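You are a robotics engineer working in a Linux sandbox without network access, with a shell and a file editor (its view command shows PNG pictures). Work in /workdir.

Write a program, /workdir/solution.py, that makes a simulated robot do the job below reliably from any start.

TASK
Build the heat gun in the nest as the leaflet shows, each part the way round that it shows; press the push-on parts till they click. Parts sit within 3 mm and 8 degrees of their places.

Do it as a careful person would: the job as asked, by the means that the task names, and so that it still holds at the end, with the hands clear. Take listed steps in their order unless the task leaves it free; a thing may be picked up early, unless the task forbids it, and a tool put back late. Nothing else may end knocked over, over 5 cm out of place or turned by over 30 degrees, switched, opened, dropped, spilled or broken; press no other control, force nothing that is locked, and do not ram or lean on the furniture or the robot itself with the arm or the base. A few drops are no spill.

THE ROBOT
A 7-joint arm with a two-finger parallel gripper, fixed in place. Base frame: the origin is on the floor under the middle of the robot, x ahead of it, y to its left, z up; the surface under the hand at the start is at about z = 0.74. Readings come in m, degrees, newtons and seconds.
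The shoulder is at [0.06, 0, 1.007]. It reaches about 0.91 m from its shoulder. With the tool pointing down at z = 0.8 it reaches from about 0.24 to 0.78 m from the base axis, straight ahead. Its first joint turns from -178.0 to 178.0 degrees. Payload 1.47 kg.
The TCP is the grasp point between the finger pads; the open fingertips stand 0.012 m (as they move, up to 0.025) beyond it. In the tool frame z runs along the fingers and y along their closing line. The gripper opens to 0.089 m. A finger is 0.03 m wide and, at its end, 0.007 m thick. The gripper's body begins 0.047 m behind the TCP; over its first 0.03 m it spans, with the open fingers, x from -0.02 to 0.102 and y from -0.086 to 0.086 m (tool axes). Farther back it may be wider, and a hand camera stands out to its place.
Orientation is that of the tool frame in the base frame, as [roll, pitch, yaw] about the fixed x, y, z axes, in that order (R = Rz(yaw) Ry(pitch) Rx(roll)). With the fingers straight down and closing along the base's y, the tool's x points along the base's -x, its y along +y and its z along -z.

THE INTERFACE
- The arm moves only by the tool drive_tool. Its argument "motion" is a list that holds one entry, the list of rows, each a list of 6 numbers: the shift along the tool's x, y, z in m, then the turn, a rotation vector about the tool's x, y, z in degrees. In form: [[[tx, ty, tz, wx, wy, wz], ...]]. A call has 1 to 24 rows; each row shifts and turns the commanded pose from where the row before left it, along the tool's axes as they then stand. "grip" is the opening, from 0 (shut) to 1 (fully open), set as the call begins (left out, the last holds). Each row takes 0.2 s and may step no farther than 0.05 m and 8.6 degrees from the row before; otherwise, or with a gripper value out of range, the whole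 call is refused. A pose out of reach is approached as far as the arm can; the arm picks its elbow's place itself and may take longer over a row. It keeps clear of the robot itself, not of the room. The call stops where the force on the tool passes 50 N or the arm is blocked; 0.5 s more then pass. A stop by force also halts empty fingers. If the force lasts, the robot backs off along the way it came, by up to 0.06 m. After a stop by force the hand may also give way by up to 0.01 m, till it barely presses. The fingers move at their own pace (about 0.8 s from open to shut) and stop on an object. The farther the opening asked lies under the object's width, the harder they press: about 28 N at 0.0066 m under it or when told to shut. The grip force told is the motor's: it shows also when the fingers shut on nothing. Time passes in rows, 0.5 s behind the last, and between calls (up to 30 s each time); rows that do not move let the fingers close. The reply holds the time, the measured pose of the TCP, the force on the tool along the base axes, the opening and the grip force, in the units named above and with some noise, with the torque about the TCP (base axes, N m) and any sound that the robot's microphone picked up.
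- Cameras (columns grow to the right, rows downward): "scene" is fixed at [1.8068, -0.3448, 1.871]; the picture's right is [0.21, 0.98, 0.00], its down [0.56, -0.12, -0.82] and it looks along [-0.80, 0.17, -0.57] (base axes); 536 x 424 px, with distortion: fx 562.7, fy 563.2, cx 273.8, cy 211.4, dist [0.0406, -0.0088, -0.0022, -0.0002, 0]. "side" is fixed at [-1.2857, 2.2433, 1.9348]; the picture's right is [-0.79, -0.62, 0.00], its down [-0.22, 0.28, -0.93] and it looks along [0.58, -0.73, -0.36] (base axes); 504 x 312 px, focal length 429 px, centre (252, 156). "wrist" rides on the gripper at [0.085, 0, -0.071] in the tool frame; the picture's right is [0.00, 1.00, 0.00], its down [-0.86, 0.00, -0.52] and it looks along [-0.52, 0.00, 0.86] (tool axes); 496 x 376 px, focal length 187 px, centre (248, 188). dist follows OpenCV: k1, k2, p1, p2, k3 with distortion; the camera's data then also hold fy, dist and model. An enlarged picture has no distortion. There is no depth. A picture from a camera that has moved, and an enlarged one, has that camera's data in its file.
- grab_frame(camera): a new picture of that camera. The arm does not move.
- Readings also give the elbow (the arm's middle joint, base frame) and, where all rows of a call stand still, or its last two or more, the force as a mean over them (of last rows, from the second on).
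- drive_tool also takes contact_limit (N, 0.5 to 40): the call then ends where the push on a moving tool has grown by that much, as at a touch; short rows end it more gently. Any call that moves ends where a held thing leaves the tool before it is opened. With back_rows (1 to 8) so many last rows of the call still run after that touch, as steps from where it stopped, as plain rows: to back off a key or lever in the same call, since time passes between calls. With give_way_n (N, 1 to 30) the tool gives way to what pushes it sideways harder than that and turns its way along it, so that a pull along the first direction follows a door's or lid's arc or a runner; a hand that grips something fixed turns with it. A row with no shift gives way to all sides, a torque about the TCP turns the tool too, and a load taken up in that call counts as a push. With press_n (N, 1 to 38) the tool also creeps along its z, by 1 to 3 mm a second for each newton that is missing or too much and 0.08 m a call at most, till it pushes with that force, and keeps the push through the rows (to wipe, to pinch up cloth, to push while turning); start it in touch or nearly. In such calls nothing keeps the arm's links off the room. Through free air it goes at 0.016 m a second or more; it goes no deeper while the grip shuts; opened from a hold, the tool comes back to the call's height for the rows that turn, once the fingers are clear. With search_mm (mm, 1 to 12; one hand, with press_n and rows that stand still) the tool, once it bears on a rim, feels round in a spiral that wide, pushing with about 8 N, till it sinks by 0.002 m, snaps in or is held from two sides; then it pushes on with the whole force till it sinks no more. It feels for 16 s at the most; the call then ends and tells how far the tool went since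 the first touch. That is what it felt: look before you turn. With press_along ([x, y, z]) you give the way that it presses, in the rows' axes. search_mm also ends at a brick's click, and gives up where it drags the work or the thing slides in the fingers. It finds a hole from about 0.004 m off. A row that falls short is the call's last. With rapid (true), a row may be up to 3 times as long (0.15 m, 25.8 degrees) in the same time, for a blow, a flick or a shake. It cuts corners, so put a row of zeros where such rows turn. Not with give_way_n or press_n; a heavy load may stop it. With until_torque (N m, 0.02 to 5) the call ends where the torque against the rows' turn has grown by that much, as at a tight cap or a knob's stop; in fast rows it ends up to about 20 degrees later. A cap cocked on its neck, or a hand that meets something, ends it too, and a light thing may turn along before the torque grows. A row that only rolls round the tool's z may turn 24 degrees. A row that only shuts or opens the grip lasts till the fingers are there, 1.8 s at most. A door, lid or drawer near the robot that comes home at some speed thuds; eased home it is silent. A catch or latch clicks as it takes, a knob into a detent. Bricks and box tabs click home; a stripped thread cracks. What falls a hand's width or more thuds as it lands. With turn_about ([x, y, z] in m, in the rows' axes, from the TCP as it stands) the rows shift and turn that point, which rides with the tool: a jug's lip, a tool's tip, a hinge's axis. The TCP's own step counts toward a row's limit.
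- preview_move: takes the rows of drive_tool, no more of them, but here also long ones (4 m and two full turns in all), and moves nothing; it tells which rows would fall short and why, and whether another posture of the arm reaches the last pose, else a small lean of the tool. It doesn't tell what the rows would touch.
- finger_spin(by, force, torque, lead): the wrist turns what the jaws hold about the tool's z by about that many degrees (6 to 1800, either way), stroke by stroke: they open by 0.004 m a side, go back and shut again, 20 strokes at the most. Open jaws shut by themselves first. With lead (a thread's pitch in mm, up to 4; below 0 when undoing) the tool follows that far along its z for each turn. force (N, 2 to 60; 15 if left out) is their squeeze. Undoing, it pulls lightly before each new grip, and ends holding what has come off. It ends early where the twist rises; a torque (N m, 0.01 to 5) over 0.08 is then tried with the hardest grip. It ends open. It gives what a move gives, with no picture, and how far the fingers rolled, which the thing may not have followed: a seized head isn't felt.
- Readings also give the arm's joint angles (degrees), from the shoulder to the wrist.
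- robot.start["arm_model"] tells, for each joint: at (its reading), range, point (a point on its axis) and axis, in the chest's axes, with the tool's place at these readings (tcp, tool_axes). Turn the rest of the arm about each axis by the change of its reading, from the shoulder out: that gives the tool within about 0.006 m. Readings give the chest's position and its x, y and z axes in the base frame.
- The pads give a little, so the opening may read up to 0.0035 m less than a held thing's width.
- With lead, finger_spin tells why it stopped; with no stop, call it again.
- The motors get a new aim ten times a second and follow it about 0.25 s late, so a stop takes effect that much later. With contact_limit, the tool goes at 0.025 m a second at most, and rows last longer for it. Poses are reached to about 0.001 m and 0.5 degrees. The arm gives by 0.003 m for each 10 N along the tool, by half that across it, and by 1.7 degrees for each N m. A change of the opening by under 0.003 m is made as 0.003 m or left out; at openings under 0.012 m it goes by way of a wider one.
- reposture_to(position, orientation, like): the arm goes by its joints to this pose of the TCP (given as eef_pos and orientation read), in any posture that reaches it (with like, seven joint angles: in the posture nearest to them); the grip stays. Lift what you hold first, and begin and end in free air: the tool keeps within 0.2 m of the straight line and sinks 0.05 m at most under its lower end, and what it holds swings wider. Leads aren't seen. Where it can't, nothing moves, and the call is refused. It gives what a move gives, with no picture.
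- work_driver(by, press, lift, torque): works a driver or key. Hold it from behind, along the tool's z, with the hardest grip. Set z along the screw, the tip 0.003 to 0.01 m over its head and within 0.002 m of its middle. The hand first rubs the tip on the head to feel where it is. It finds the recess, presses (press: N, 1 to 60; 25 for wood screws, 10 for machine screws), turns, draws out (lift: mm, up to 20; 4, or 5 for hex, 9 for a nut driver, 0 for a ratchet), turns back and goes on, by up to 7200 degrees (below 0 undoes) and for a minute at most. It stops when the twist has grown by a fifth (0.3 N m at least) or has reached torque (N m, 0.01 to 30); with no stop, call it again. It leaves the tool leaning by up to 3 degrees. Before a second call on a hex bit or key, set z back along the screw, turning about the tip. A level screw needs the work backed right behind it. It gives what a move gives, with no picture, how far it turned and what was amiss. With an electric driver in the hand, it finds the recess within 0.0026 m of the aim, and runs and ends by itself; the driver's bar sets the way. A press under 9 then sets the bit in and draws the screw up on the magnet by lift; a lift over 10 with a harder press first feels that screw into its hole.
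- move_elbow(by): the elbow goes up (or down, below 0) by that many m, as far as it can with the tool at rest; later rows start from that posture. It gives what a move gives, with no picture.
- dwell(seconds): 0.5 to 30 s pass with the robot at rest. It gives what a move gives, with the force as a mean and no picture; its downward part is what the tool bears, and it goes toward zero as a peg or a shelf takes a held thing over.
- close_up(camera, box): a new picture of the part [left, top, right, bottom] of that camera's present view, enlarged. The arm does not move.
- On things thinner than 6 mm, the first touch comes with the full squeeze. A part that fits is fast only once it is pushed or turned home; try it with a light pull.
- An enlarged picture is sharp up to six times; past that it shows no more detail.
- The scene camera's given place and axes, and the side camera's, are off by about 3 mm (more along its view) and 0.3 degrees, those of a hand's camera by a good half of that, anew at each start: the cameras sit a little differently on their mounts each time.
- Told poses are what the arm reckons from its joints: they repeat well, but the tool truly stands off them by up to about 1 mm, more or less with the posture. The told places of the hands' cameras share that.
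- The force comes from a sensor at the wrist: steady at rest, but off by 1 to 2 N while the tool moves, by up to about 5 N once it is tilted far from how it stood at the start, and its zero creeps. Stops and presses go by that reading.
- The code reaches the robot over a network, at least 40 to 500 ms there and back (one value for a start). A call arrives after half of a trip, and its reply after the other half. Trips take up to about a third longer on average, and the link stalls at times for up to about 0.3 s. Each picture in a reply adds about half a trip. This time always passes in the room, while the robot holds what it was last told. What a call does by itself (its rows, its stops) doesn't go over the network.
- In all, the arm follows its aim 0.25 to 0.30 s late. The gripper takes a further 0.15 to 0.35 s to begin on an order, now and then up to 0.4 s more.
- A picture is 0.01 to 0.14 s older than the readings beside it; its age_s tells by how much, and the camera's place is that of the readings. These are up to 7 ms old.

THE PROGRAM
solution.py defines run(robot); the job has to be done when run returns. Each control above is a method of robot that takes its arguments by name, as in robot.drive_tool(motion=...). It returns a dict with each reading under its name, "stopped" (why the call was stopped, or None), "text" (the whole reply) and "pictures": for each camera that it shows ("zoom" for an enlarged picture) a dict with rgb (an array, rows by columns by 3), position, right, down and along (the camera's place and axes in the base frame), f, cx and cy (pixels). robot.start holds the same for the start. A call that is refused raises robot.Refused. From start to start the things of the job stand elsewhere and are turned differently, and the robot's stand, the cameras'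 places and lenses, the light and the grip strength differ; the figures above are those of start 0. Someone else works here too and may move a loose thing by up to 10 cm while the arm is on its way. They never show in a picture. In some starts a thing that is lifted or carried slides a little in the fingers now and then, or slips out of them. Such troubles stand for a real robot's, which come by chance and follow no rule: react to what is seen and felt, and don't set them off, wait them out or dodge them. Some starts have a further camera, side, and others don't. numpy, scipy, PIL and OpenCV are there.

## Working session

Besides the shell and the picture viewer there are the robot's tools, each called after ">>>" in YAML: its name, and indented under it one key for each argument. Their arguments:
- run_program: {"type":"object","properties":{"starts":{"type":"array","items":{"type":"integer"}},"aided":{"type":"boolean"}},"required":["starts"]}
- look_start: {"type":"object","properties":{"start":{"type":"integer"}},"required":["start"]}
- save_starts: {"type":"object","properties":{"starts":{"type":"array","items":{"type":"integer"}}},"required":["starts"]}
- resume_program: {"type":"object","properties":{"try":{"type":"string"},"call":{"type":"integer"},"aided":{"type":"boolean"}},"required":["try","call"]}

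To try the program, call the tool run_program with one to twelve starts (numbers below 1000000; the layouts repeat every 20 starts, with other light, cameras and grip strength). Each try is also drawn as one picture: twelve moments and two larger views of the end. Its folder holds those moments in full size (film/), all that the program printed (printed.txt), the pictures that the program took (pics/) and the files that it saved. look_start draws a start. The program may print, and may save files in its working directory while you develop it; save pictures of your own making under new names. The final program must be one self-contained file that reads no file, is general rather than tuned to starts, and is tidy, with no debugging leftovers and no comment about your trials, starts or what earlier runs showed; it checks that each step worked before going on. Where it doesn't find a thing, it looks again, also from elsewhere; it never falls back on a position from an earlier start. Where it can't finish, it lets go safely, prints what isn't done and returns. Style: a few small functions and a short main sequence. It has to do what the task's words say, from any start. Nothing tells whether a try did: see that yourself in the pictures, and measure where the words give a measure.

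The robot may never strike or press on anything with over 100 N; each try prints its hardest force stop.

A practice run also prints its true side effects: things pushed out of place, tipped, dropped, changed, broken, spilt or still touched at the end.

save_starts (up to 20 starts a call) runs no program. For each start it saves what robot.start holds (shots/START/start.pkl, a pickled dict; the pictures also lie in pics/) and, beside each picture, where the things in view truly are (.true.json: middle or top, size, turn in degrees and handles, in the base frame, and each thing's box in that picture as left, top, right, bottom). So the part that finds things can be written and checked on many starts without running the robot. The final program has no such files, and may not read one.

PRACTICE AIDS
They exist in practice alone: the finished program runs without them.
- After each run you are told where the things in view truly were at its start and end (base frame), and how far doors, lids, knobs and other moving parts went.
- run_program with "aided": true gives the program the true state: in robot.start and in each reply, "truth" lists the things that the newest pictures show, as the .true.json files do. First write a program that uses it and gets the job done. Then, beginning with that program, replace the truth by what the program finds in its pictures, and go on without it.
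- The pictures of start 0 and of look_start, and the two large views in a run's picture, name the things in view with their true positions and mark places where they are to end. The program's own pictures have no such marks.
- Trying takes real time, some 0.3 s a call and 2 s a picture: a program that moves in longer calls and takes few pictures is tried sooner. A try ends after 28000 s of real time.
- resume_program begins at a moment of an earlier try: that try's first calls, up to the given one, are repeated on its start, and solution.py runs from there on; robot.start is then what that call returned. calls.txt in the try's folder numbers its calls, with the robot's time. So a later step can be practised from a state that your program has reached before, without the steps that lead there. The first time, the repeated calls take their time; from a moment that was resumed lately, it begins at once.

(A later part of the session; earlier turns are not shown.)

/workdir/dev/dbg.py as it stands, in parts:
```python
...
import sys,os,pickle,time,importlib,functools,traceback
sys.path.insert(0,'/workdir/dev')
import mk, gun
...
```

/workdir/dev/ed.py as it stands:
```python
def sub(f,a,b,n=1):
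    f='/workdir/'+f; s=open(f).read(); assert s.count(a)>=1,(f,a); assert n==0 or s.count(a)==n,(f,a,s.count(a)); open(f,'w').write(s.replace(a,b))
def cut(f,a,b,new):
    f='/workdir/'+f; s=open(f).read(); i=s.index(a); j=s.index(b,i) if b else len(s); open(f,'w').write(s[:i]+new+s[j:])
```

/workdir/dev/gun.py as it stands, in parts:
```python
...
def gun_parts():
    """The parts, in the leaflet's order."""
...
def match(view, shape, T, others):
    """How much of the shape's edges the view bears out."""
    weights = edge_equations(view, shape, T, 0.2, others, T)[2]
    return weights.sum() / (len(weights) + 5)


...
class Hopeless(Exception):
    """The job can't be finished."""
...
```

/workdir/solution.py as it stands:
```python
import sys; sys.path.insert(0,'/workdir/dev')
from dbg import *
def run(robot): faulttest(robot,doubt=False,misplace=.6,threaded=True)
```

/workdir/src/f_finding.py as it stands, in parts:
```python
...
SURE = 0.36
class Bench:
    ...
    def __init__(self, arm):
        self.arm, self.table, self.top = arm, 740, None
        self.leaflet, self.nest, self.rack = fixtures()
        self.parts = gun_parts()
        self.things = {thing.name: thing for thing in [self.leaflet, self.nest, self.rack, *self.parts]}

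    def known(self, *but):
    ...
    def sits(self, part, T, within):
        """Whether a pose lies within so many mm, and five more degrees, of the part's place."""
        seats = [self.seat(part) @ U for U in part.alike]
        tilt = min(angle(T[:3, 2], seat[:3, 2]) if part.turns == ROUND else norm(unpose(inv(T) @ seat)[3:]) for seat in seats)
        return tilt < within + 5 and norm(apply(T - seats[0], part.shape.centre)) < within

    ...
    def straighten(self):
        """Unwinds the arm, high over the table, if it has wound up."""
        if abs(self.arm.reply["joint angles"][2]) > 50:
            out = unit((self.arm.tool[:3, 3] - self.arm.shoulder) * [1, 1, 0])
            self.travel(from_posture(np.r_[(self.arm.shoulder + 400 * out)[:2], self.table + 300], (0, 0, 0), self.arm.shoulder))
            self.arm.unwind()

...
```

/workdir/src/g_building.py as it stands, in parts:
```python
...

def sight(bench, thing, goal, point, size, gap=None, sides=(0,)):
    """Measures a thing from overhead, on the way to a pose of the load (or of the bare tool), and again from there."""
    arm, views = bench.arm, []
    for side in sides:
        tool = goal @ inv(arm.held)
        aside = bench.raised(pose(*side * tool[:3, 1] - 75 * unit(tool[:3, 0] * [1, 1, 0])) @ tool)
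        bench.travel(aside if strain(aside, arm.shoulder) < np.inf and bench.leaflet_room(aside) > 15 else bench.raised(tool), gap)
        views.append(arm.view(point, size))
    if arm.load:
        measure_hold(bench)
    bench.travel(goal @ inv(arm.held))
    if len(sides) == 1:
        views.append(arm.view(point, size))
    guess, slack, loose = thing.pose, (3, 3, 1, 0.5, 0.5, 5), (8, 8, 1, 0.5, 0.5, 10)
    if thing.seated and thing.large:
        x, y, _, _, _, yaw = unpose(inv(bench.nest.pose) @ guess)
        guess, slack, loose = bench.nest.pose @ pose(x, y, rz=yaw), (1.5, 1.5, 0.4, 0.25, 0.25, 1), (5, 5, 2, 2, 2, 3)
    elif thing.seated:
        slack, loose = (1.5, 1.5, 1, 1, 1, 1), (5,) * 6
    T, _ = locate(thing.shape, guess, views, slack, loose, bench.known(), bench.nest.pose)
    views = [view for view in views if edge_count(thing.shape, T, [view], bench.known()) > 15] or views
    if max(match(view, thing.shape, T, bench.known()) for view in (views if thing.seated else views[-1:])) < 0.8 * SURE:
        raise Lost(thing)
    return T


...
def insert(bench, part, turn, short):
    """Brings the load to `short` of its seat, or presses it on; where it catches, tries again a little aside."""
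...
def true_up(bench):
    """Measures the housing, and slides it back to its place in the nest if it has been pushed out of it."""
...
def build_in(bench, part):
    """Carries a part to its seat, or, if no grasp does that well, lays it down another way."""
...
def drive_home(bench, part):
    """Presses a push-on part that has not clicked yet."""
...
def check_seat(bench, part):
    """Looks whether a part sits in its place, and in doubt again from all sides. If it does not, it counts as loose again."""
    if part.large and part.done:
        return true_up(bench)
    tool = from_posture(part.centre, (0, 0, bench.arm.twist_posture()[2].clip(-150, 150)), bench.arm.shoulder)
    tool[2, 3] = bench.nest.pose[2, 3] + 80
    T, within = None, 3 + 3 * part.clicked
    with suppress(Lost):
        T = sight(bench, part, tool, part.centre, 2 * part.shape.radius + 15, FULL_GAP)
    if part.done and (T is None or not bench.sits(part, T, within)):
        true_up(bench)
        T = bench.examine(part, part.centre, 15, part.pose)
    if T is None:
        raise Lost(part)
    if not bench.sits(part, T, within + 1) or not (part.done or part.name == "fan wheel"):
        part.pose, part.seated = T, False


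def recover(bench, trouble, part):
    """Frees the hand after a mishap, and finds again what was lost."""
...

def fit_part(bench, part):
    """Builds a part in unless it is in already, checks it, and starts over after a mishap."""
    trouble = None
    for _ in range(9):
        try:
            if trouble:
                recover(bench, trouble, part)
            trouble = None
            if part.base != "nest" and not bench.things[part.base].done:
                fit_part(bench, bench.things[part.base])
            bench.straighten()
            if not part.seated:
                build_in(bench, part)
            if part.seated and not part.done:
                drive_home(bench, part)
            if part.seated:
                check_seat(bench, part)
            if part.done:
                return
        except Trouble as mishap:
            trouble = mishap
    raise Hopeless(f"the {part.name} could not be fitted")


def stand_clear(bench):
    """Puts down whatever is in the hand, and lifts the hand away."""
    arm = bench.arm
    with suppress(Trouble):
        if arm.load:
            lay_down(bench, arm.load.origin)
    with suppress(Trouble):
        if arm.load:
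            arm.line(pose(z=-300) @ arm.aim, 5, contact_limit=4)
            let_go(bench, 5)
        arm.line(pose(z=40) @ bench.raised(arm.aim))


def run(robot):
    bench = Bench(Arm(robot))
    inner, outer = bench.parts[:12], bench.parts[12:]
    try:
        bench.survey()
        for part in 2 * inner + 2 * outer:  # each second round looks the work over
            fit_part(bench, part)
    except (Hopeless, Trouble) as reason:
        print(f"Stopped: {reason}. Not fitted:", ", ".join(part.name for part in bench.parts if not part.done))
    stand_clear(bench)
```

```bash
cd /workdir && awk '/TESTMISPLACE vane/{c=1} c' runs/048_start86/log.txt | grep -v "lack(gun" | grep -E "TEST|fit |sits|>|!!|tumbled|changed" | cut -c1-150 | head -90
```

```text
  TESTMISPLACE vane ring [-3.6 -3.8 0.0]
  #294 t734 3r [-3.2 -2.4 6.1]  -> [566.7 -46.3 859.1] F[0.0 -0.3 -0.6] M[0.05 0.00 0.00] J[-13 5 -9 55] g8.0/28 
  #295 t736 18r [2.3 0.5 25.7] {'contact_limit': 2} -> [566.9 -46.2 855.9] F[-0.3 -0.2 -0.2] M[0.03 -0.02 0.00] J[-13 5 -9 55] g8.0/28 stopped in row 
  #296 t738 1r [0.0 0.0 0.0] {'grip': 0.142} -> [566.9 -46.2 856.0] F[-0.2 -0.2 -0.3] M[0.03 -0.03 0.00] J[-13 5 -9 55] g12.8/0 
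 > check_seat vane ring
  > sight vane ring
   #297 t739 1r [-1.5 -0.3 -18.1]  -> [566.3 -46.4 873.9] F[0.1 -0.2 -0.1] M[0.04 0.01 0.00] J[-13 5 -9 57] g12.8/0 
   #298 t742 7r [-75.9 2.9 3.7] {'grip': 1} -> [490.3 -48.8 874.4] F[-0.3 0.0 -0.2] M[0.00 -0.04 0.00] J[-14 0 -7 47] g88.8/0 
   #300 t746 7r [75.1 0.2 -0.2]  -> [565.9 -50.0 874.7] F[0.0 -0.5 -0.5] M[0.08 0.01 0.00] J[-13 4 -8 50] g88.8/0 
   fit vane ring [299, 301] [-0.85 0.97 -0.14 -0.02 -0.27 -0.59] score 0.23 [0.29 0.29]
  sits vane ring True 3 [-0.8 1.0 -0.1]
  sits vane ring True 4 [-0.8 1.0 -0.1]
> fit_part motor
 > build_in motor
  > plan_seating motor
  > take motor
   > sight motor
    #302 t758 17r [-100.3 375.6 35.7] {'grip': 0.446} -> [340.4 -355.9 865.4] F[0.0 0.1 -0.4] M[0.02 0.03 0.00] J[-31 10 -15 87] g39.7/0 
    #304 t762 8r [80.4 0.1 -10.8]  -> [393.2 -408.4 834.9] F[0.3 -0.8 -0.1] M[0.11 0.04 -0.04] J[-27 14 -14 94] g39.7/0 
    fit motor [303, 305] [-0.45 -0.57 0.81 -0.37 0.36 -0.01] score 0.65 [0.59 0.70]
   #306 t765 4r [4.4 0.0 8.5]  -> [393.1 -408.6 825.5] F[-0.1 -0.1 -0.3] M[0.04 0.01 -0.02] J[-27 14 -14 94] g39.7/0 
   #307 t770 19r [27.9 -0.1 47.5] {'contact_limit': 6} -> [393.2 -408.6 769.7] F[-0.4 0.0 -0.3] M[0.02 -0.03 -0.02] J[-27 17 -15 88] g39.7/0 
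   #308 t771 1r [-0.0 0.0 -0.0] {'grip': 0.0} -> [393.1 -408.7 770.1] F[-0.5 -0.1 0.0] M[0.00 -0.05 -0.02] J[-27 17 -15 88] g27.3/28 
  > line_up motor
   > sight lower half
    #309 t778 24r [-55.1 -152.7 -55.6]  -> [498.2 -284.9 802.3] F[0.0 0.4 -0.9] M[-0.04 0.01 0.02] J[-34 6 26 79] g27.3/28 
    #310 t784 24r [-129.4 -68.0 -139.7]  -> [563.6 -112.4 863.3] F[-0.5 -0.1 -1.4] M[-0.05 -0.02 0.02] J[-46 -8 73 76] g27.3/28 
    #311 t789 24r [-113.9 -5.2 -129.8]  -> [566.0 62.8 864.0] F[-0.1 0.0 -1.3] M[-0.07 0.00 0.00] J[-53 -18 120 72] g27.3/28 
    #312 t791 2r [9.6 -0.2 -5.4]  -> [566.0 62.5 874.5] F[-0.1 -0.2 -1.2] M[-0.06 -0.01 0.01] J[-53 -18 119 73] g27.3/28 
    > measure_hold 
     fit motor [314] [1.29 0.05 2.08 -0.03 3.41 0.08] score 0.62 [0.64]
    #315 t797 15r [3.4 0.1 86.0]  -> [567.2 -12.9 837.7] F[-1.4 -0.3 9.6] M[0.00 0.04 0.01] J[-54 -20 119 59] g27.3/27 
    fit lower half [313, 316] [0.20 -0.28 0.15 -0.03 0.07 0.44] score 0.54 [0.56 0.51]
   > measure_hold 
    fit motor [317] [0.05 0.01 -0.17 -0.01 -2.91 0.05] score 0.66 [0.68]
  TESTMISPLACE motor [3.0 -2.8 0.0]
  #318 t803 3r [-4.4 3.3 5.1]  -> [562.8 -15.4 826.7] F[-0.2 -2.0 1.2] M[-0.06 0.00 -0.01] J[-54 -21 121 58] g27.3/28 
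  #319 t805 8r [-10.0 0.1 5.4] {'contact_limit': 2} -> [562.4 -14.9 826.6] F[0.2 -2.1 -0.4] M[-0.07 0.00 -0.03] J[-54 -21 121 58] g27.3/28 stopped in 
  #320 t806 1r [0.0 0.0 0.0] {'grip': 0.357} -> [562.7 -13.9 826.3] F[0.0 -0.3 -0.6] M[-0.07 0.00 0.00] J[-54 -21 121 58] g31.9/0 
 > check_seat motor
  > sight motor
   #321 t808 2r [40.0 -0.2 -23.5]  -> [562.0 -14.4 873.2] F[0.0 0.0 -0.4] M[-0.05 0.00 -0.01] J[-58 -23 119 62] g31.9/0 
   #322 t812 14r [-52.0 -4.4 -34.8] {'grip': 1} -> [567.6 53.3 874.8] F[0.0 -0.2 -0.4] M[0.02 0.00 0.00] J[-43 16 86 52] g88.8/0 
   #324 t816 7r [75.2 0.3 0.2]  -> [565.4 -22.7 874.6] F[0.1 -0.1 -0.6] M[0.02 0.02 -0.01] J[-44 16 77 52] g88.8/0 
   fit motor [323, 325] [-0.85 0.97 -1.46 1.45 -0.37 -3.70] score 0.29 [0.27 0.32]
  sits motor True 3 [-0.8 1.0 -1.5]
  sits motor True 4 [-0.8 1.0 -1.5]
> fit_part fan wheel
 > build_in fan wheel
  > plan_seating fan wheel
  > plan_turning fan wheel
  > lay_anew fan wheel
   > take fan wheel
    > sight fan wheel
     #326 t832 20r [408.3 14.2 177.7] {'grip': 0.635} -> [622.5 -490.4 865.6] F[0.1 -0.1 -0.5] M[-0.05 0.00 -0.01] J[-51 9 48 10] g56.7/0 
     #328 t835 7r [-8.0 -0.5 104.7]  -> [642.7 -562.8 793.4] F[0.0 -0.3 -0.2] M[-0.02 -0.01 0.01] J[-45 10 49 12] g56.7/0 
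     fit fan wheel [327, 329] [0.55 0.20 -0.09 0.10 -0.06 0.18] score 0.73 [0.72 0.81]
    #330 t838 4r [-7.6 -0.3 7.1]  -> [643.3 -563.1 781.5] F[0.0 0.0 -0.4] M[-0.04 0.00 0.00] J[-45 10 50 12] g56.7/0 
    #331 t839 3r [0.3 -0.2 -0.2]  -> [643.6 -563.4 782.1] F[-0.2 -0.3 -0.8] M[-0.06 -0.04 0.03] J[-44 10 49 12] g56.7/0 
    #332 t842 6r [-11.9 -0.1 9.9] {'contact_limit': 6} -> [643.4 -562.8 766.4] F[-0.3 -0.2 -0.3] M[-0.02 -0.03 0.04] J[-44 10 50 11] g56.7/0 
    #333 t844 1r [0.0 0.0 -0.0] {'grip': 0.0} -> [643.7 -562.9 767.1] F[-0.1 -0.5 2.0] M[-0.05 0.01 0.01] J[-45 10 50 11] g43.7/28 
    > draw_off fan wheel
   > lay_down 
    #334 t850 24r [-116.8 35.9 -136.7]  -> [526.1 -398.9 839.8] F[0.0 -0.5 -0.3] M[0.07 0.00 -0.02] J[-30 3 10 57] g43.7/28 
    #335 t855 21r [-155.5 -45.2 80.1]  -> [407.2 -267.5 803.8] F[0.0 -0.1 -0.6] M[0.03 0.05 -0.02] J[-20 4 -15 90] g43.7/28 
    > measure_hold 
     fit fan wheel [336] [-0.03 0.11 -0.74 -0.01 0.87 0.07] score 0.69 [0.74]
    #337 t860 13r [24.3 -0.1 28.1] {'contact_limit': 2.5} -> [407.0 -267.8 779.8] F[-0.4 0.2 0.4] M[-0.01 -0.03 0.00] J[-20 4 -15 88] g41.6/23 stopped
    #338 t861 5r [8.1 -0.4 9.4] {'contact_limit': 5} -> [407.3 -268.0 779.7] F[0.1 -0.2 -0.3] M[0.03 0.03 -0.02] J[-19 4 -16 88] g41.6/23 stopped in r
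    #339 t863 1r [0.0 -0.0 0.0] {'grip': 0.592} -> [407.2 -268.0 779.7] F[0.0 -0.3 -0.3] M[0.04 0.03 -0.04] J[-19 4 -16 88] g52.7/0 
 > build_in fan wheel
  > plan_seating fan wheel
  > take fan wheel
   > sight fan wheel
    #340 t885 3r [-64.7 0.1 -74.1]  -> [406.9 -267.5 878.2] F[-0.1 0.1 -0.6] M[0.02 0.04 -0.01] J[-21 2 -16 99] g52.7/0 
    #341 t890 21r [-55.9 -40.1 12.7] {'grip': 0.315} -> [420.6 -191.5 870.4] F[0.1 -0.2 -0.4] M[0.04 0.01 -0.01] J[-28 -3 88 45] g27.9/0 
    #343 t894 8r [75.0 0.2 48.8]  -> [390.0 -259.7 821.4] F[-0.2 0.1 -0.5] M[-0.02 0.00 -0.01] J[-33 5 72 37] g27.9/0 
    fit fan wheel [342, 344] [-0.40 -0.50 -1.16 0.25 -0.10 -1.82] score 0.72 [0.74 0.75]
   #345 t897 4r [-0.0 0.7 11.1]  -> [389.5 -259.3 810.3] F[0.1 -0.2 -0.4] M[0.04 0.01 0.00] J[-33 7 73 35] g27.9/0 
   #346 t899 4r [0.1 -0.0 9.1] {'contact_limit': 6} -> [389.9 -259.9 801.1] F[0.0 -0.1 -0.2] M[0.02 0.00 0.00] J[-32 8 72 34] g27.9/0 
   #347 t900 1r [0.0 0.0 -0.0] {'grip': 0.0} -> [389.6 -259.3 801.2] F[0.2 -0.4 -0.5] M[0.06 0.03 -0.01] J[-32 9 71 33] g16.0/28 
   > draw_off fan wheel
  > line_up fan wheel
   > sight motor
    #348 t907 24r [-124.9 -76.9 -90.7]  -> [464.8 -131.6 892.6] F[0.0 0.1 -0.5] M[-0.01 -0.01 -0.01] J[-22 -2 43 49] g16.0/28 
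    #349 t913 24r [-56.6 -144.6 -17.8]  -> [490.8 23.8 911.0] F[-0.2 -0.2 -0.6] M[0.04 -0.04 0.00] J[-12 -1 4 52] g16.0/28 
    #350 t914 1r [-0.1 0.0 0.3]  -> [491.0 23.6 910.9] F[-0.1 -0.4 -0.4] M[0.06 -0.01 -0.01] J[-12 -1 4 52] g16.0/27 
    > measure_hold 
     fit fan wheel [352] [0.72 0.20 4.31 -0.26 -0.23 -0.25] score 0.67 [0.70]
    #353 t919 11r [73.7 -0.3 27.2]  -> [565.4 23.4 884.6] F[0.1 -0.2 -0.3] M[0.04 0.02 -0.01] J[-12 3 0 50] g16.0/28 
```

```bash
cd /workdir && cat > dev/t37.py <<'E'
import glob,re,collections
import numpy as np
D=collections.defaultdict(list)
for f in sorted(glob.glob('runs/04[3-6]_start*/log.txt')):
    L=open(f).read().split('\n'); ctx=None; stack=[]
    for i,l in enumerate(L):
        m=re.match(r'( *)> (\w+) ?(.*)',l)
        if m:
            d=len(m[1]); stack=stack[:d]+[m[2]]
        m=re.match(r'( *)fit (.*?) \[(.*?)\] \[(.*?)\] score (\S+) \[(.*?)\]',l)
        if m:
            st=stack[:len(m[1])]
            if st and st[-1]=='sight':
                v=[float(x) for x in m[6].split()]
                D[(st[-2],m[2])].append((v[-1] if st[-2]=='take' else max(v),float(m[5]),f.split('/')[1]))
for k in sorted(D):
    a=sorted(D[k]); print(k[0].ljust(13),k[1].ljust(12),len(a),'match low',[f'{x[0]:.2f}' for x in a[:5]],'med %.2f'%a[len(a)//2][0],'| score low',sorted(x[1] for x in a)[:3])
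E
python dev/t37.py
```

```text
check_seat    air grille   59 match low ['0.65', '0.65', '0.67', '0.67', '0.67'] med 0.71 | score low [0.47, 0.55, 0.55]
check_seat    board        59 match low ['0.68', '0.70', '0.70', '0.70', '0.71'] med 0.74 | score low [0.59, 0.61, 0.63]
check_seat    capacitor    58 match low ['0.72', '0.73', '0.75', '0.75', '0.75'] med 0.79 | score low [0.62, 0.63, 0.67]
check_seat    cutout       59 match low ['0.62', '0.64', '0.67', '0.67', '0.69'] med 0.76 | score low [0.58, 0.58, 0.59]
check_seat    fan wheel    60 match low ['0.67', '0.68', '0.69', '0.70', '0.70'] med 0.75 | score low [0.53, 0.62, 0.62]
check_seat    grip pad     54 match low ['0.63', '0.63', '0.64', '0.64', '0.64'] med 0.75 | score low [0.53, 0.56, 0.59]
check_seat    heat shield  54 match low ['0.67', '0.68', '0.69', '0.71', '0.72'] med 0.75 | score low [0.63, 0.63, 0.64]
check_seat    heater       61 match low ['0.60', '0.61', '0.61', '0.63', '0.64'] med 0.71 | score low [0.6, 0.61, 0.61]
check_seat    inlet        58 match low ['0.64', '0.67', '0.67', '0.69', '0.71'] med 0.76 | score low [0.61, 0.62, 0.63]
check_seat    knob         54 match low ['0.66', '0.66', '0.67', '0.68', '0.68'] med 0.71 | score low [0.6, 0.61, 0.61]
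check_seat    motor        60 match low ['0.52', '0.54', '0.54', '0.54', '0.55'] med 0.68 | score low [0.49, 0.5, 0.5]
check_seat    nozzle       54 match low ['0.47', '0.51', '0.52', '0.53', '0.54'] med 0.60 | score low [0.45, 0.48, 0.51]
check_seat    switch       59 match low ['0.73', '0.76', '0.77', '0.77', '0.77'] med 0.80 | score low [0.62, 0.71, 0.71]
check_seat    trigger      59 match low ['0.67', '0.68', '0.68', '0.69', '0.69'] med 0.72 | score low [0.55, 0.61, 0.62]
check_seat    upper half   1 match low ['0.33'] med 0.33 | score low [0.28]
check_seat    vane ring    61 match low ['0.61', '0.61', '0.63', '0.63', '0.64'] med 0.69 | score low [0.49, 0.5, 0.52]
line_up       heater       54 match low ['0.51', '0.52', '0.53', '0.56', '0.56'] med 0.65 | score low [0.49, 0.5, 0.5]
line_up       lower half   302 match low ['0.46', '0.46', '0.48', '0.50', '0.50'] med 0.58 | score low [0.4, 0.4, 0.43]
line_up       motor        38 match low ['0.52', '0.53', '0.54', '0.54', '0.54'] med 0.57 | score low [0.48, 0.48, 0.48]
line_up       nest         31 match low ['0.71', '0.72', '0.72', '0.72', '0.72'] med 0.74 | score low [0.68, 0.7, 0.71]
line_up       upper half   54 match low ['0.61', '0.62', '0.63', '0.63', '0.65'] med 0.75 | score low [0.52, 0.55, 0.56]
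squeeze_wheel lower half   30 match low ['0.53', '0.55', '0.55', '0.56', '0.57'] med 0.59 | score low [0.52, 0.55, 0.55]
take          air grille   34 match low ['0.57', '0.58', '0.59', '0.61', '0.61'] med 0.71 | score low [0.46, 0.47, 0.51]
take          board        30 match low ['0.51', '0.68', '0.69', '0.72', '0.73'] med 0.75 | score low [0.45, 0.57, 0.6]
take          capacitor    30 match low ['0.77', '0.78', '0.78', '0.78', '0.78'] med 0.80 | score low [0.68, 0.69, 0.7]
take          cutout       38 match low ['0.00', '0.00', '0.00', '0.00', '0.00'] med 0.74 | score low [0.65, 0.65, 0.66]
take          fan wheel    75 match low ['0.43', '0.44', '0.44', '0.46', '0.49'] med 0.75 | score low [0.37, 0.38, 0.38]
take          grip pad     29 match low ['0.06', '0.31', '0.52', '0.55', '0.55'] med 0.66 | score low [0.04, 0.41, 0.49]
take          heat shield  27 match low ['0.59', '0.65', '0.68', '0.69', '0.72'] med 0.77 | score low [0.49, 0.61, 0.64]
take          heater       34 match low ['0.34', '0.52', '0.59', '0.60', '0.60'] med 0.67 | score low [0.38, 0.57, 0.61]
take          inlet        35 match low ['0.04', '0.04', '0.70', '0.70', '0.71'] med 0.77 | score low [0.35, 0.36, 0.59]
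take          knob         29 match low ['0.63', '0.65', '0.65', '0.66', '0.66'] med 0.69 | score low [0.48, 0.59, 0.59]
take          lower half   34 match low ['0.07', '0.08', '0.54', '0.55', '0.57'] med 0.61 | score low [0.36, 0.37, 0.6]
take          motor        40 match low ['0.01', '0.54', '0.63', '0.63', '0.65'] med 0.70 | score low [0.35, 0.53, 0.57]
take          nozzle       34 match low ['0.38', '0.55', '0.56', '0.57', '0.57'] med 0.61 | score low [0.42, 0.56, 0.56]
take          switch       30 match low ['0.72', '0.74', '0.74', '0.74', '0.75'] med 0.77 | score low [0.63, 0.69, 0.71]
take          trigger      34 match low ['0.67', '0.67', '0.67', '0.68', '0.68'] med 0.72 | score low [0.65, 0.65, 0.66]
take          upper half   30 match low ['0.36', '0.58', '0.60', '0.65', '0.65'] med 0.70 | score low [0.34, 0.63, 0.64]
take          vane ring    31 match low ['0.48', '0.63', '0.64', '0.64', '0.66'] med 0.72 | score low [0.5, 0.54, 0.58]
true_up       lower half   189 match low ['0.44', '0.49', '0.49', '0.50', '0.50'] med 0.56 | score low [0.44, 0.49, 0.49]
true_up       upper half   81 match low ['0.61', '0.62', '0.63', '0.64', '0.64'] med 0.70 | score low [0.61, 0.62, 0.63]
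```

```bash
cd /workdir && grep -nE -A7 "fit (grip pad|heater|upper half|nozzle|vane ring|board) \[[0-9]+, [0-9]+\].* 0\.(3[0-9]|4[0-8]|51)\]$" runs/04[3-6]_start*/log.txt | grep -E "fit |!!|grip': 0.0" | cut -c1-175 | sed 's/runs\///; s/\/log.txt//' | head -50
```

```text
043_start68:1573:    fit upper half [794, 797] [0.42 0.57 0.11 0.10 0.12 0.01] score 0.55 [0.61 0.42]
043_start68-1575-    fit grip pad [798] [-0.03 -0.01 -0.51 -0.03 0.14 -0.01] score 0.79 [0.79]
043_start69:1179:    fit upper half [635, 638] [-0.40 -1.25 0.55 0.26 1.62 -0.04] score 0.64 [0.76 0.36]
043_start69-1181-    fit grip pad [639] [-0.12 0.00 -0.44 -0.02 -0.15 0.04] score 0.69 [0.70]
043_start72:1195:   fit nozzle [682, 684] [0.34 0.62 0.11 -0.19 -0.22 -0.11] score 0.45 [0.43 0.47]
043_start72:1334:   fit nozzle [754, 756] [2.35 0.62 -0.06 -1.11 -0.86 -0.50] score 0.51 [0.49 0.51]
043_start77:1143:    fit upper half [614, 617] [0.33 0.43 0.08 0.02 0.13 -0.08] score 0.74 [0.74 0.47]
043_start77-1145-    fit grip pad [618] [1.26 0.01 -1.60 0.19 1.48 0.11] score 0.69 [0.72]
043_start79:1066:    fit upper half [564, 566] [4.25 0.21 -0.32 -0.47 -0.03 0.19] score 0.34 [0.32 0.36]
043_start79-1071-   #569 t1151 1r [0.0 -0.0 -0.0] {'grip': 0.0} -> [514.3 128.6 820.8] F[0.9 2.5 0.6] M[0.12 -0.04 -0.05] J[-8 2 29 42] g18.9/27 
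043_start79-1072-   !! take the grip missed
043_start79-1073-  !! build_in the grip missed
044_start60:1056:    fit heater [573, 575] [-1.00 -0.38 0.30 -0.01 0.69 0.13] score 0.52 [0.66 0.42]
044_start60-1058-    fit nozzle [578] [-0.02 -0.00 -0.03 0.02 -0.19 -0.00] score 0.55 [0.57]
044_start61:1254:    fit upper half [690, 693] [0.38 -0.67 0.08 0.09 0.31 -0.12] score 0.68 [0.73 0.44]
044_start61-1256-    fit grip pad [694] [0.07 0.02 -0.42 0.07 0.63 -0.04] score 0.66 [0.69]
044_start62:1176:    fit heater [640, 642] [-0.40 -0.25 -0.66 0.07 0.35 0.05] score 0.51 [0.57 0.51]
044_start62-1178-    fit heat shield [645] [-0.01 0.01 0.04 -0.04 0.02 -0.04] score 0.70 [0.71]
044_start62:1421:    fit upper half [779, 782] [0.18 0.33 0.12 0.10 0.37 -0.11] score 0.63 [0.77 0.30]
044_start62-1423-    fit grip pad [783] [0.92 0.01 -1.36 -0.20 1.08 -0.11] score 0.69 [0.71]
044_start75:648:    fit board [371, 373] [0.07 -0.09 1.04 -0.14 0.31 0.18] score 0.45 [0.69 0.51]
044_start75:1153:    fit nozzle [628, 630] [0.15 0.48 -0.68 0.42 0.12 0.22] score 0.42 [0.49 0.38]
044_start75-1158-   #633 t1453 1r [0.0 -0.0 -0.0] {'grip': 0.0} -> [644.4 -138.1 769.8] F[0.4 -0.1 -0.3] M[-0.04 0.02 0.03] J[-44 27 137 81] g39.2/28 
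044_start76:1056:    fit heater [571, 573] [-0.69 0.48 -0.57 -0.04 0.64 -0.03] score 0.54 [0.45 0.51]
044_start76-1058-    fit heat shield [576] [-0.03 0.03 -0.00 0.00 -0.06 0.03] score 0.69 [0.72]
044_start78:1209:    fit upper half [654, 657] [0.04 -0.77 0.01 0.09 0.21 -0.14] score 0.65 [0.71 0.44]
044_start78-1211-    fit grip pad [658] [0.13 -0.00 -0.41 0.01 1.26 -0.00] score 0.65 [0.70]
044_start99:1302:    fit upper half [710, 713] [0.15 0.63 0.08 0.08 0.22 -0.03] score 0.63 [0.69 0.48]
044_start99-1304-    fit grip pad [714] [0.09 -0.00 -0.33 0.09 0.95 0.01] score 0.65 [0.70]
045_start64:1198:    fit grip pad [654, 656] [0.82 -0.45 -1.00 0.09 0.02 0.00] score 0.41 [0.53 0.31]
045_start64-1205-   #660 t1693 1r [0.0 -0.0 0.0] {'grip': 0.0} -> [365.7 -293.7 766.6] F[0.1 0.0 0.1] M[-0.02 0.02 0.00] J[-48 30 -84 32] g21.8/28 
045_start65:223:    fit vane ring [137, 139] [-3.03 -2.49 -0.20 0.02 -0.01 0.37] score 0.54 [0.75 0.48]
045_start65-230-   #143 t359 1r [0.0 0.0 0.0] {'grip': 0.0} -> [727.9 135.1 811.4] F[-0.1 0.0 0.0] M[-0.01 -0.02 0.00] J[-22 20 -41 66] g8.1/28 
046_start67:254:    fit heater [157, 159] [0.77 7.81 -0.41 0.06 -0.14 4.55] score 0.38 [0.41 0.34]
046_start67-259-   #162 t391 1r [0.0 0.0 0.0] {'grip': 0.0} -> [403.1 276.1 769.7] F[0.1 -0.5 0.7] M[0.11 0.02 -0.01] J[27 -19 -44 33] g34.0/28 
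046_start67:1235:    fit heater [675, 677] [-2.50 0.38 -0.74 -0.77 -0.60 0.15] score 0.55 [0.53 0.47]
046_start67-1237-    fit nozzle [680] [-0.06 -0.05 -0.11 0.01 -0.32 0.04] score 0.60 [0.61]
046_start67:1255:   fit nozzle [689, 691] [1.69 0.36 -1.25 -0.31 1.13 0.17] score 0.48 [0.52 0.45]
046_start80:1238:    fit upper half [674, 677] [0.81 0.55 -0.02 -0.08 0.44 -0.12] score 0.58 [0.65 0.33]
046_start80-1240-    fit grip pad [678] [0.05 0.02 -0.53 -0.07 0.16 0.01] score 0.81 [0.81]
046_start82:994:    fit heater [541, 543] [-0.65 -0.89 -0.36 -0.07 0.08 -0.11] score 0.57 [0.64 0.51]
046_start82-996-    fit heat shield [546] [0.03 -0.02 -0.05 0.09 0.02 -0.09] score 0.66 [0.68]
046_start85:966:    fit heater [522, 524] [-0.12 0.14 0.38 0.04 0.74 0.12] score 0.58 [0.67 0.51]
046_start85-968-    fit heat shield [527] [0.03 -0.01 0.02 -0.00 0.03 -0.07] score 0.71 [0.73]
```

```bash
cd /workdir && cat > /tmp/e.py <<'E'
import sys; sys.path.insert(0,'/workdir/dev')
from ed import *
F,G='src/f_finding.py','src/g_building.py'
sub(G,'def sight(bench, thing, goal, point, size, gap=None, sides=(0,)):','def sight(bench, thing, goal, point, size, gap=None, sides=(0,), least=0.8 * SURE):')
sub(G,'views[-1:])) < 0.8 * SURE:','views[-1:])) < least:')
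sub(G,'''2 * part.shape.radius + 15, FULL_GAP)
    if part.done and (T is None or not bench.sits(part, T, within)):
        true_up(bench)
''','''2 * part.shape.radius + 15, FULL_GAP, least=1.3 * SURE)
    if T is None or not bench.sits(part, T, within):
        if part.done:
            true_up(bench)
''')
cut(G,'def fit_part','def stand_clear','''def fit_part(bench, part):
    """Builds a part in unless it is in already, checks it, and starts over after a mishap. An earlier part may be the cause."""
    trouble, earlier = None, bench.parts[:bench.parts.index(part)]
    for attempt in range(9):
        try:
            if trouble:
                recover(bench, trouble, part)
            trouble = None
            for other in earlier:
                if not other.done or attempt == 3 and part in bench.inner:
                    fit_part(bench, other)
            bench.straighten()
            if not part.seated:
                build_in(bench, part)
            if part.seated and not part.done:
                drive_home(bench, part)
            if part.seated:
                check_seat(bench, part)
            if part.done:
                return
        except Trouble as mishap:
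            trouble = mishap
    raise Hopeless(f"the {part.name} could not be fitted")


''')
sub(G,'''    inner, outer = bench.parts[:12], bench.parts[12:]
''','')
sub(G,'2 * inner + 2 * outer','2 * bench.inner + 2 * bench.outer')
sub(F,'''        self.parts = gun_parts()
''','''        self.parts = gun_parts()
        self.inner, self.outer = self.parts[:12], self.parts[12:]
''')
E
python /tmp/e.py; awk '/TESTMISPLACE trigger/{c=1} c' runs/048_start85/log.txt | grep -v "lack(gun" | grep -E "TEST|fit |sits|>|!!|tumbled|changed|merit|RESULT" | cut -c1-150 | head -50
```

```text
  TESTMISPLACE trigger [-5.4 -0.3 0.0]
  #329 t814 3r [5.5 -1.2 6.2]  -> [342.9 422.2 838.4] F[-0.1 0.3 -0.2] M[-0.03 -0.03 -0.02] J[-9 3 -66 45] g30.4/28 
  #330 t816 14r [0.1 -0.0 19.7] {'contact_limit': 2} -> [343.5 422.3 835.7] F[-0.6 0.0 0.2] M[-0.01 -0.06 0.00] J[-9 3 -66 45] g30.4/28 stopped in row
  #331 t817 1r [-0.0 0.0 -0.0] {'grip': 0.392} -> [343.6 422.3 835.6] F[-0.4 0.0 -0.5] M[0.00 -0.05 -0.01] J[-9 3 -66 45] g35.2/0 
 > check_seat trigger
  > sight trigger
   #332 t818 1r [-0.3 0.1 -36.5]  -> [342.9 422.1 871.7] F[-0.3 0.2 -1.2] M[-0.03 -0.02 0.00] J[-9 2 -65 50] g35.2/0 
   #333 t821 7r [-77.3 1.9 -0.5] {'grip': 1} -> [382.9 356.1 873.4] F[-0.1 0.3 -0.4] M[-0.04 -0.02 0.00] J[-11 2 -74 49] g88.8/0 
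   #335 t824 7r [74.9 0.1 0.1]  -> [346.4 421.4 872.4] F[0.3 0.2 -0.3] M[-0.03 0.04 0.00] J[-7 2 -65 51] g88.8/0 
   fit trigger [334, 336] [0.60 0.16 1.24 0.44 -0.28 0.75] score 0.18 [0.21 0.21]
   !! sight the trigger is not where it was
  > true_up 
   > sight lower half
    #337 t829 8r [-9.2 74.0 12.4] {'grip': 0.811} -> [412.3 457.2 860.5] F[-0.1 0.1 -0.7] M[-0.01 -0.01 0.00] J[-7 4 -85 55] g72.0/0 
    #339 t831 7r [75.0 -0.1 6.6]  -> [358.8 510.2 853.2] F[-0.1 0.3 -0.5] M[-0.03 -0.02 -0.01] J[-5 2 -77 55] g72.0/0 
    fit lower half [338, 340] [0.23 -0.07 0.20 0.09 0.27 -0.08] score 0.59 [0.60 0.58]
  > examine trigger [346 421 794] r15
   #341 t838 13r [-14.1 -86.1 -21.9] {'grip': 1} -> [341.2 420.4 876.1] F[-0.4 0.3 -0.4] M[-0.03 -0.06 -0.01] J[4 -1 -134 50] g88.8/0 
   #343 t843 17r [-0.6 6.5 0.2]  -> [346.4 425.9 875.3] F[-0.1 0.2 -0.5] M[-0.02 -0.02 -0.01] J[-7 2 -46 51] g88.8/0 
   #345 t848 17r [-0.9 6.2 -0.0]  -> [351.3 422.3 875.2] F[-0.1 0.3 -0.2] M[-0.03 -0.01 -0.02] J[-19 6 40 51] g88.8/0 
   #347 t852 17r [-0.2 6.4 -0.1]  -> [347.2 416.2 874.8] F[-0.1 0.1 -0.2] M[-0.02 -0.02 0.00] J[-27 8 128 50] g88.8/0 
   tumbled trigger [342, 344, 346, 348] 2 10s score 0.18 ('[344.9 421.3 796.7]', 'tilt 83', '[-0.99 0.02 0.12]')
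   tumbled trigger [342, 344, 346, 348] 26 20s score 0.30 ('[352.8 384.2 763.3]', 'tilt 89', '[-1.00 0.07 0.01]')
  !! check_seat the trigger is not where it was
 > recover 
  #349 t884 1r [-0.0 0.0 0.0] {'grip': 1} -> [347.2 416.2 874.7] F[-0.3 0.3 -0.6] M[-0.05 -0.04 0.00] J[-27 8 128 50] g88.8/0 
  #350 t885 1r [0.0 0.0 0.0]  -> [347.2 416.2 874.7] F[-0.1 0.4 -0.4] M[-0.05 -0.02 0.00] J[-27 8 128 50] g88.8/0 
  > examine trigger [346 421 794] r35
   #351 t886 5r [-0.0 -0.2 -20.5]  -> [347.7 415.7 895.8] F[-0.3 0.6 -0.7] M[-0.07 -0.05 0.00] J[-28 7 130 54] g88.8/0 
   #353 t891 17r [-0.5 -6.7 0.1]  -> [351.1 422.3 895.7] F[-0.2 0.1 -0.6] M[0.00 -0.02 0.01] J[-18 5 41 54] g88.8/0 
   #355 t896 17r [-0.6 -6.2 0.1]  -> [346.0 426.3 896.0] F[-0.1 0.3 -0.7] M[-0.04 -0.01 -0.02] J[-10 2 -46 54] g88.8/0 
   #357 t900 17r [-0.1 -6.5 0.2]  -> [341.4 420.3 896.5] F[-0.3 0.4 -0.7] M[-0.05 -0.04 0.00] J[1 -0 -134 53] g88.8/0 
   tumbled trigger [352, 354, 356, 358] 2 9s score 0.55 ('[340.8 386.2 753.6]', 'tilt 91', '[-0.18 -0.98 -0.01]')
   tumbled trigger [352, 354, 356, 358] 26 18s score 0.69 ('[354.1 383.8 763.1]', 'tilt 90', '[-0.98 -0.17 0.01]')
   > examine trigger [355 384 761] r15
    #359 t933 6r [-1.6 -38.0 20.4]  -> [349.2 382.7 875.7] F[-0.2 0.4 -0.5] M[-0.05 -0.02 0.00] J[-0 0 -135 49] g88.8/0 
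    #361 t937 17r [-0.2 6.6 0.1]  -> [353.7 388.2 876.3] F[-0.3 0.4 -0.6] M[-0.06 -0.06 -0.01] J[-10 2 -47 50] g88.8/0 
    #363 t942 17r [-0.2 6.1 0.3]  -> [359.7 384.4 875.4] F[-0.7 0.3 -0.8] M[-0.03 -0.10 0.00] J[-20 5 41 49] g88.8/0 
    #365 t947 17r [-0.4 6.5 -0.0]  -> [355.5 378.8 875.4] F[0.1 0.4 -0.4] M[-0.05 0.05 -0.01] J[-25 6 131 49] g88.8/0 
    tumbled trigger [360, 362, 364, 366] 2 9s score 0.71 ('[354.0 383.7 762.8]', 'tilt 90', '[-0.98 -0.17 0.00]')
 > build_in trigger
  > plan_seating trigger
  > plan_turning trigger
   plan trigger 0.4s merit -4.1 w30.2 spread 6.0 short 0.0 tip [273.6 -161.7 -35.4] z [-0.90 0.07 -0.42] x [-0.42 0.03 0.91] pick [13 -4 -153] place [
   plan trigger 0.4s merit 1.4 w30.2 spread 6.0 short 0.0 tip [271.1 -161.5 -35.8] z [-0.90 0.07 -0.42] x [-0.42 0.03 0.91] pick [9 5 -153] place [64 
   plan trigger 2.1s merit -6.5 w23 spread 6.0 short 0.0 tip [281.6 -162.9 -41.3] z [-0.87 0.07 -0.50] x [-0.49 0.03 0.87] pick [-18 -9 116] place [59
   plan trigger 1.2s merit 9.1 w23 spread 2.5 short 0.0 tip [269.1 -162.0 -40.2] z [-0.91 0.07 -0.42] x [-0.42 0.03 0.91] pick [-0 0 116] place [64 11
   plan trigger 2.4s merit 3.5 w23 spread 6.0 short 0.0 tip [277.0 -159.5 -44.7] z [-0.05 -0.62 -0.78] x [0.06 0.78 -0.62] pick [35 19 118] place [-5 
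   plan trigger 0.6s merit 13.9 w23 spread 6.0 short 0.0 tip [275.9 -165.8 -53.5] z [-0.01 0.00 -1.00] x [0.26 0.97 0.00] pick [-0 0 117] place [0 0 -
   plan trigger 0.4s merit -4.1 w30.2 spread 6.0 short 0.0 tip [372.8 -189.5 -36.0] z [-0.86 0.29 -0.42] x [-0.40 0.13 0.91] pick [13 -4 -153] place [
```

```bash
cd /workdir && python -c "import sys; sys.path.insert(0,'dev'); import mk, gun; print('ok')" && cat src/*.py > solution.py && python -m py_compile solution.py && wc solution.py && (python -m pyflakes solution.py 2>/dev/null || true)
```

```text
ok
 1680 11274 86846 solution.py
```

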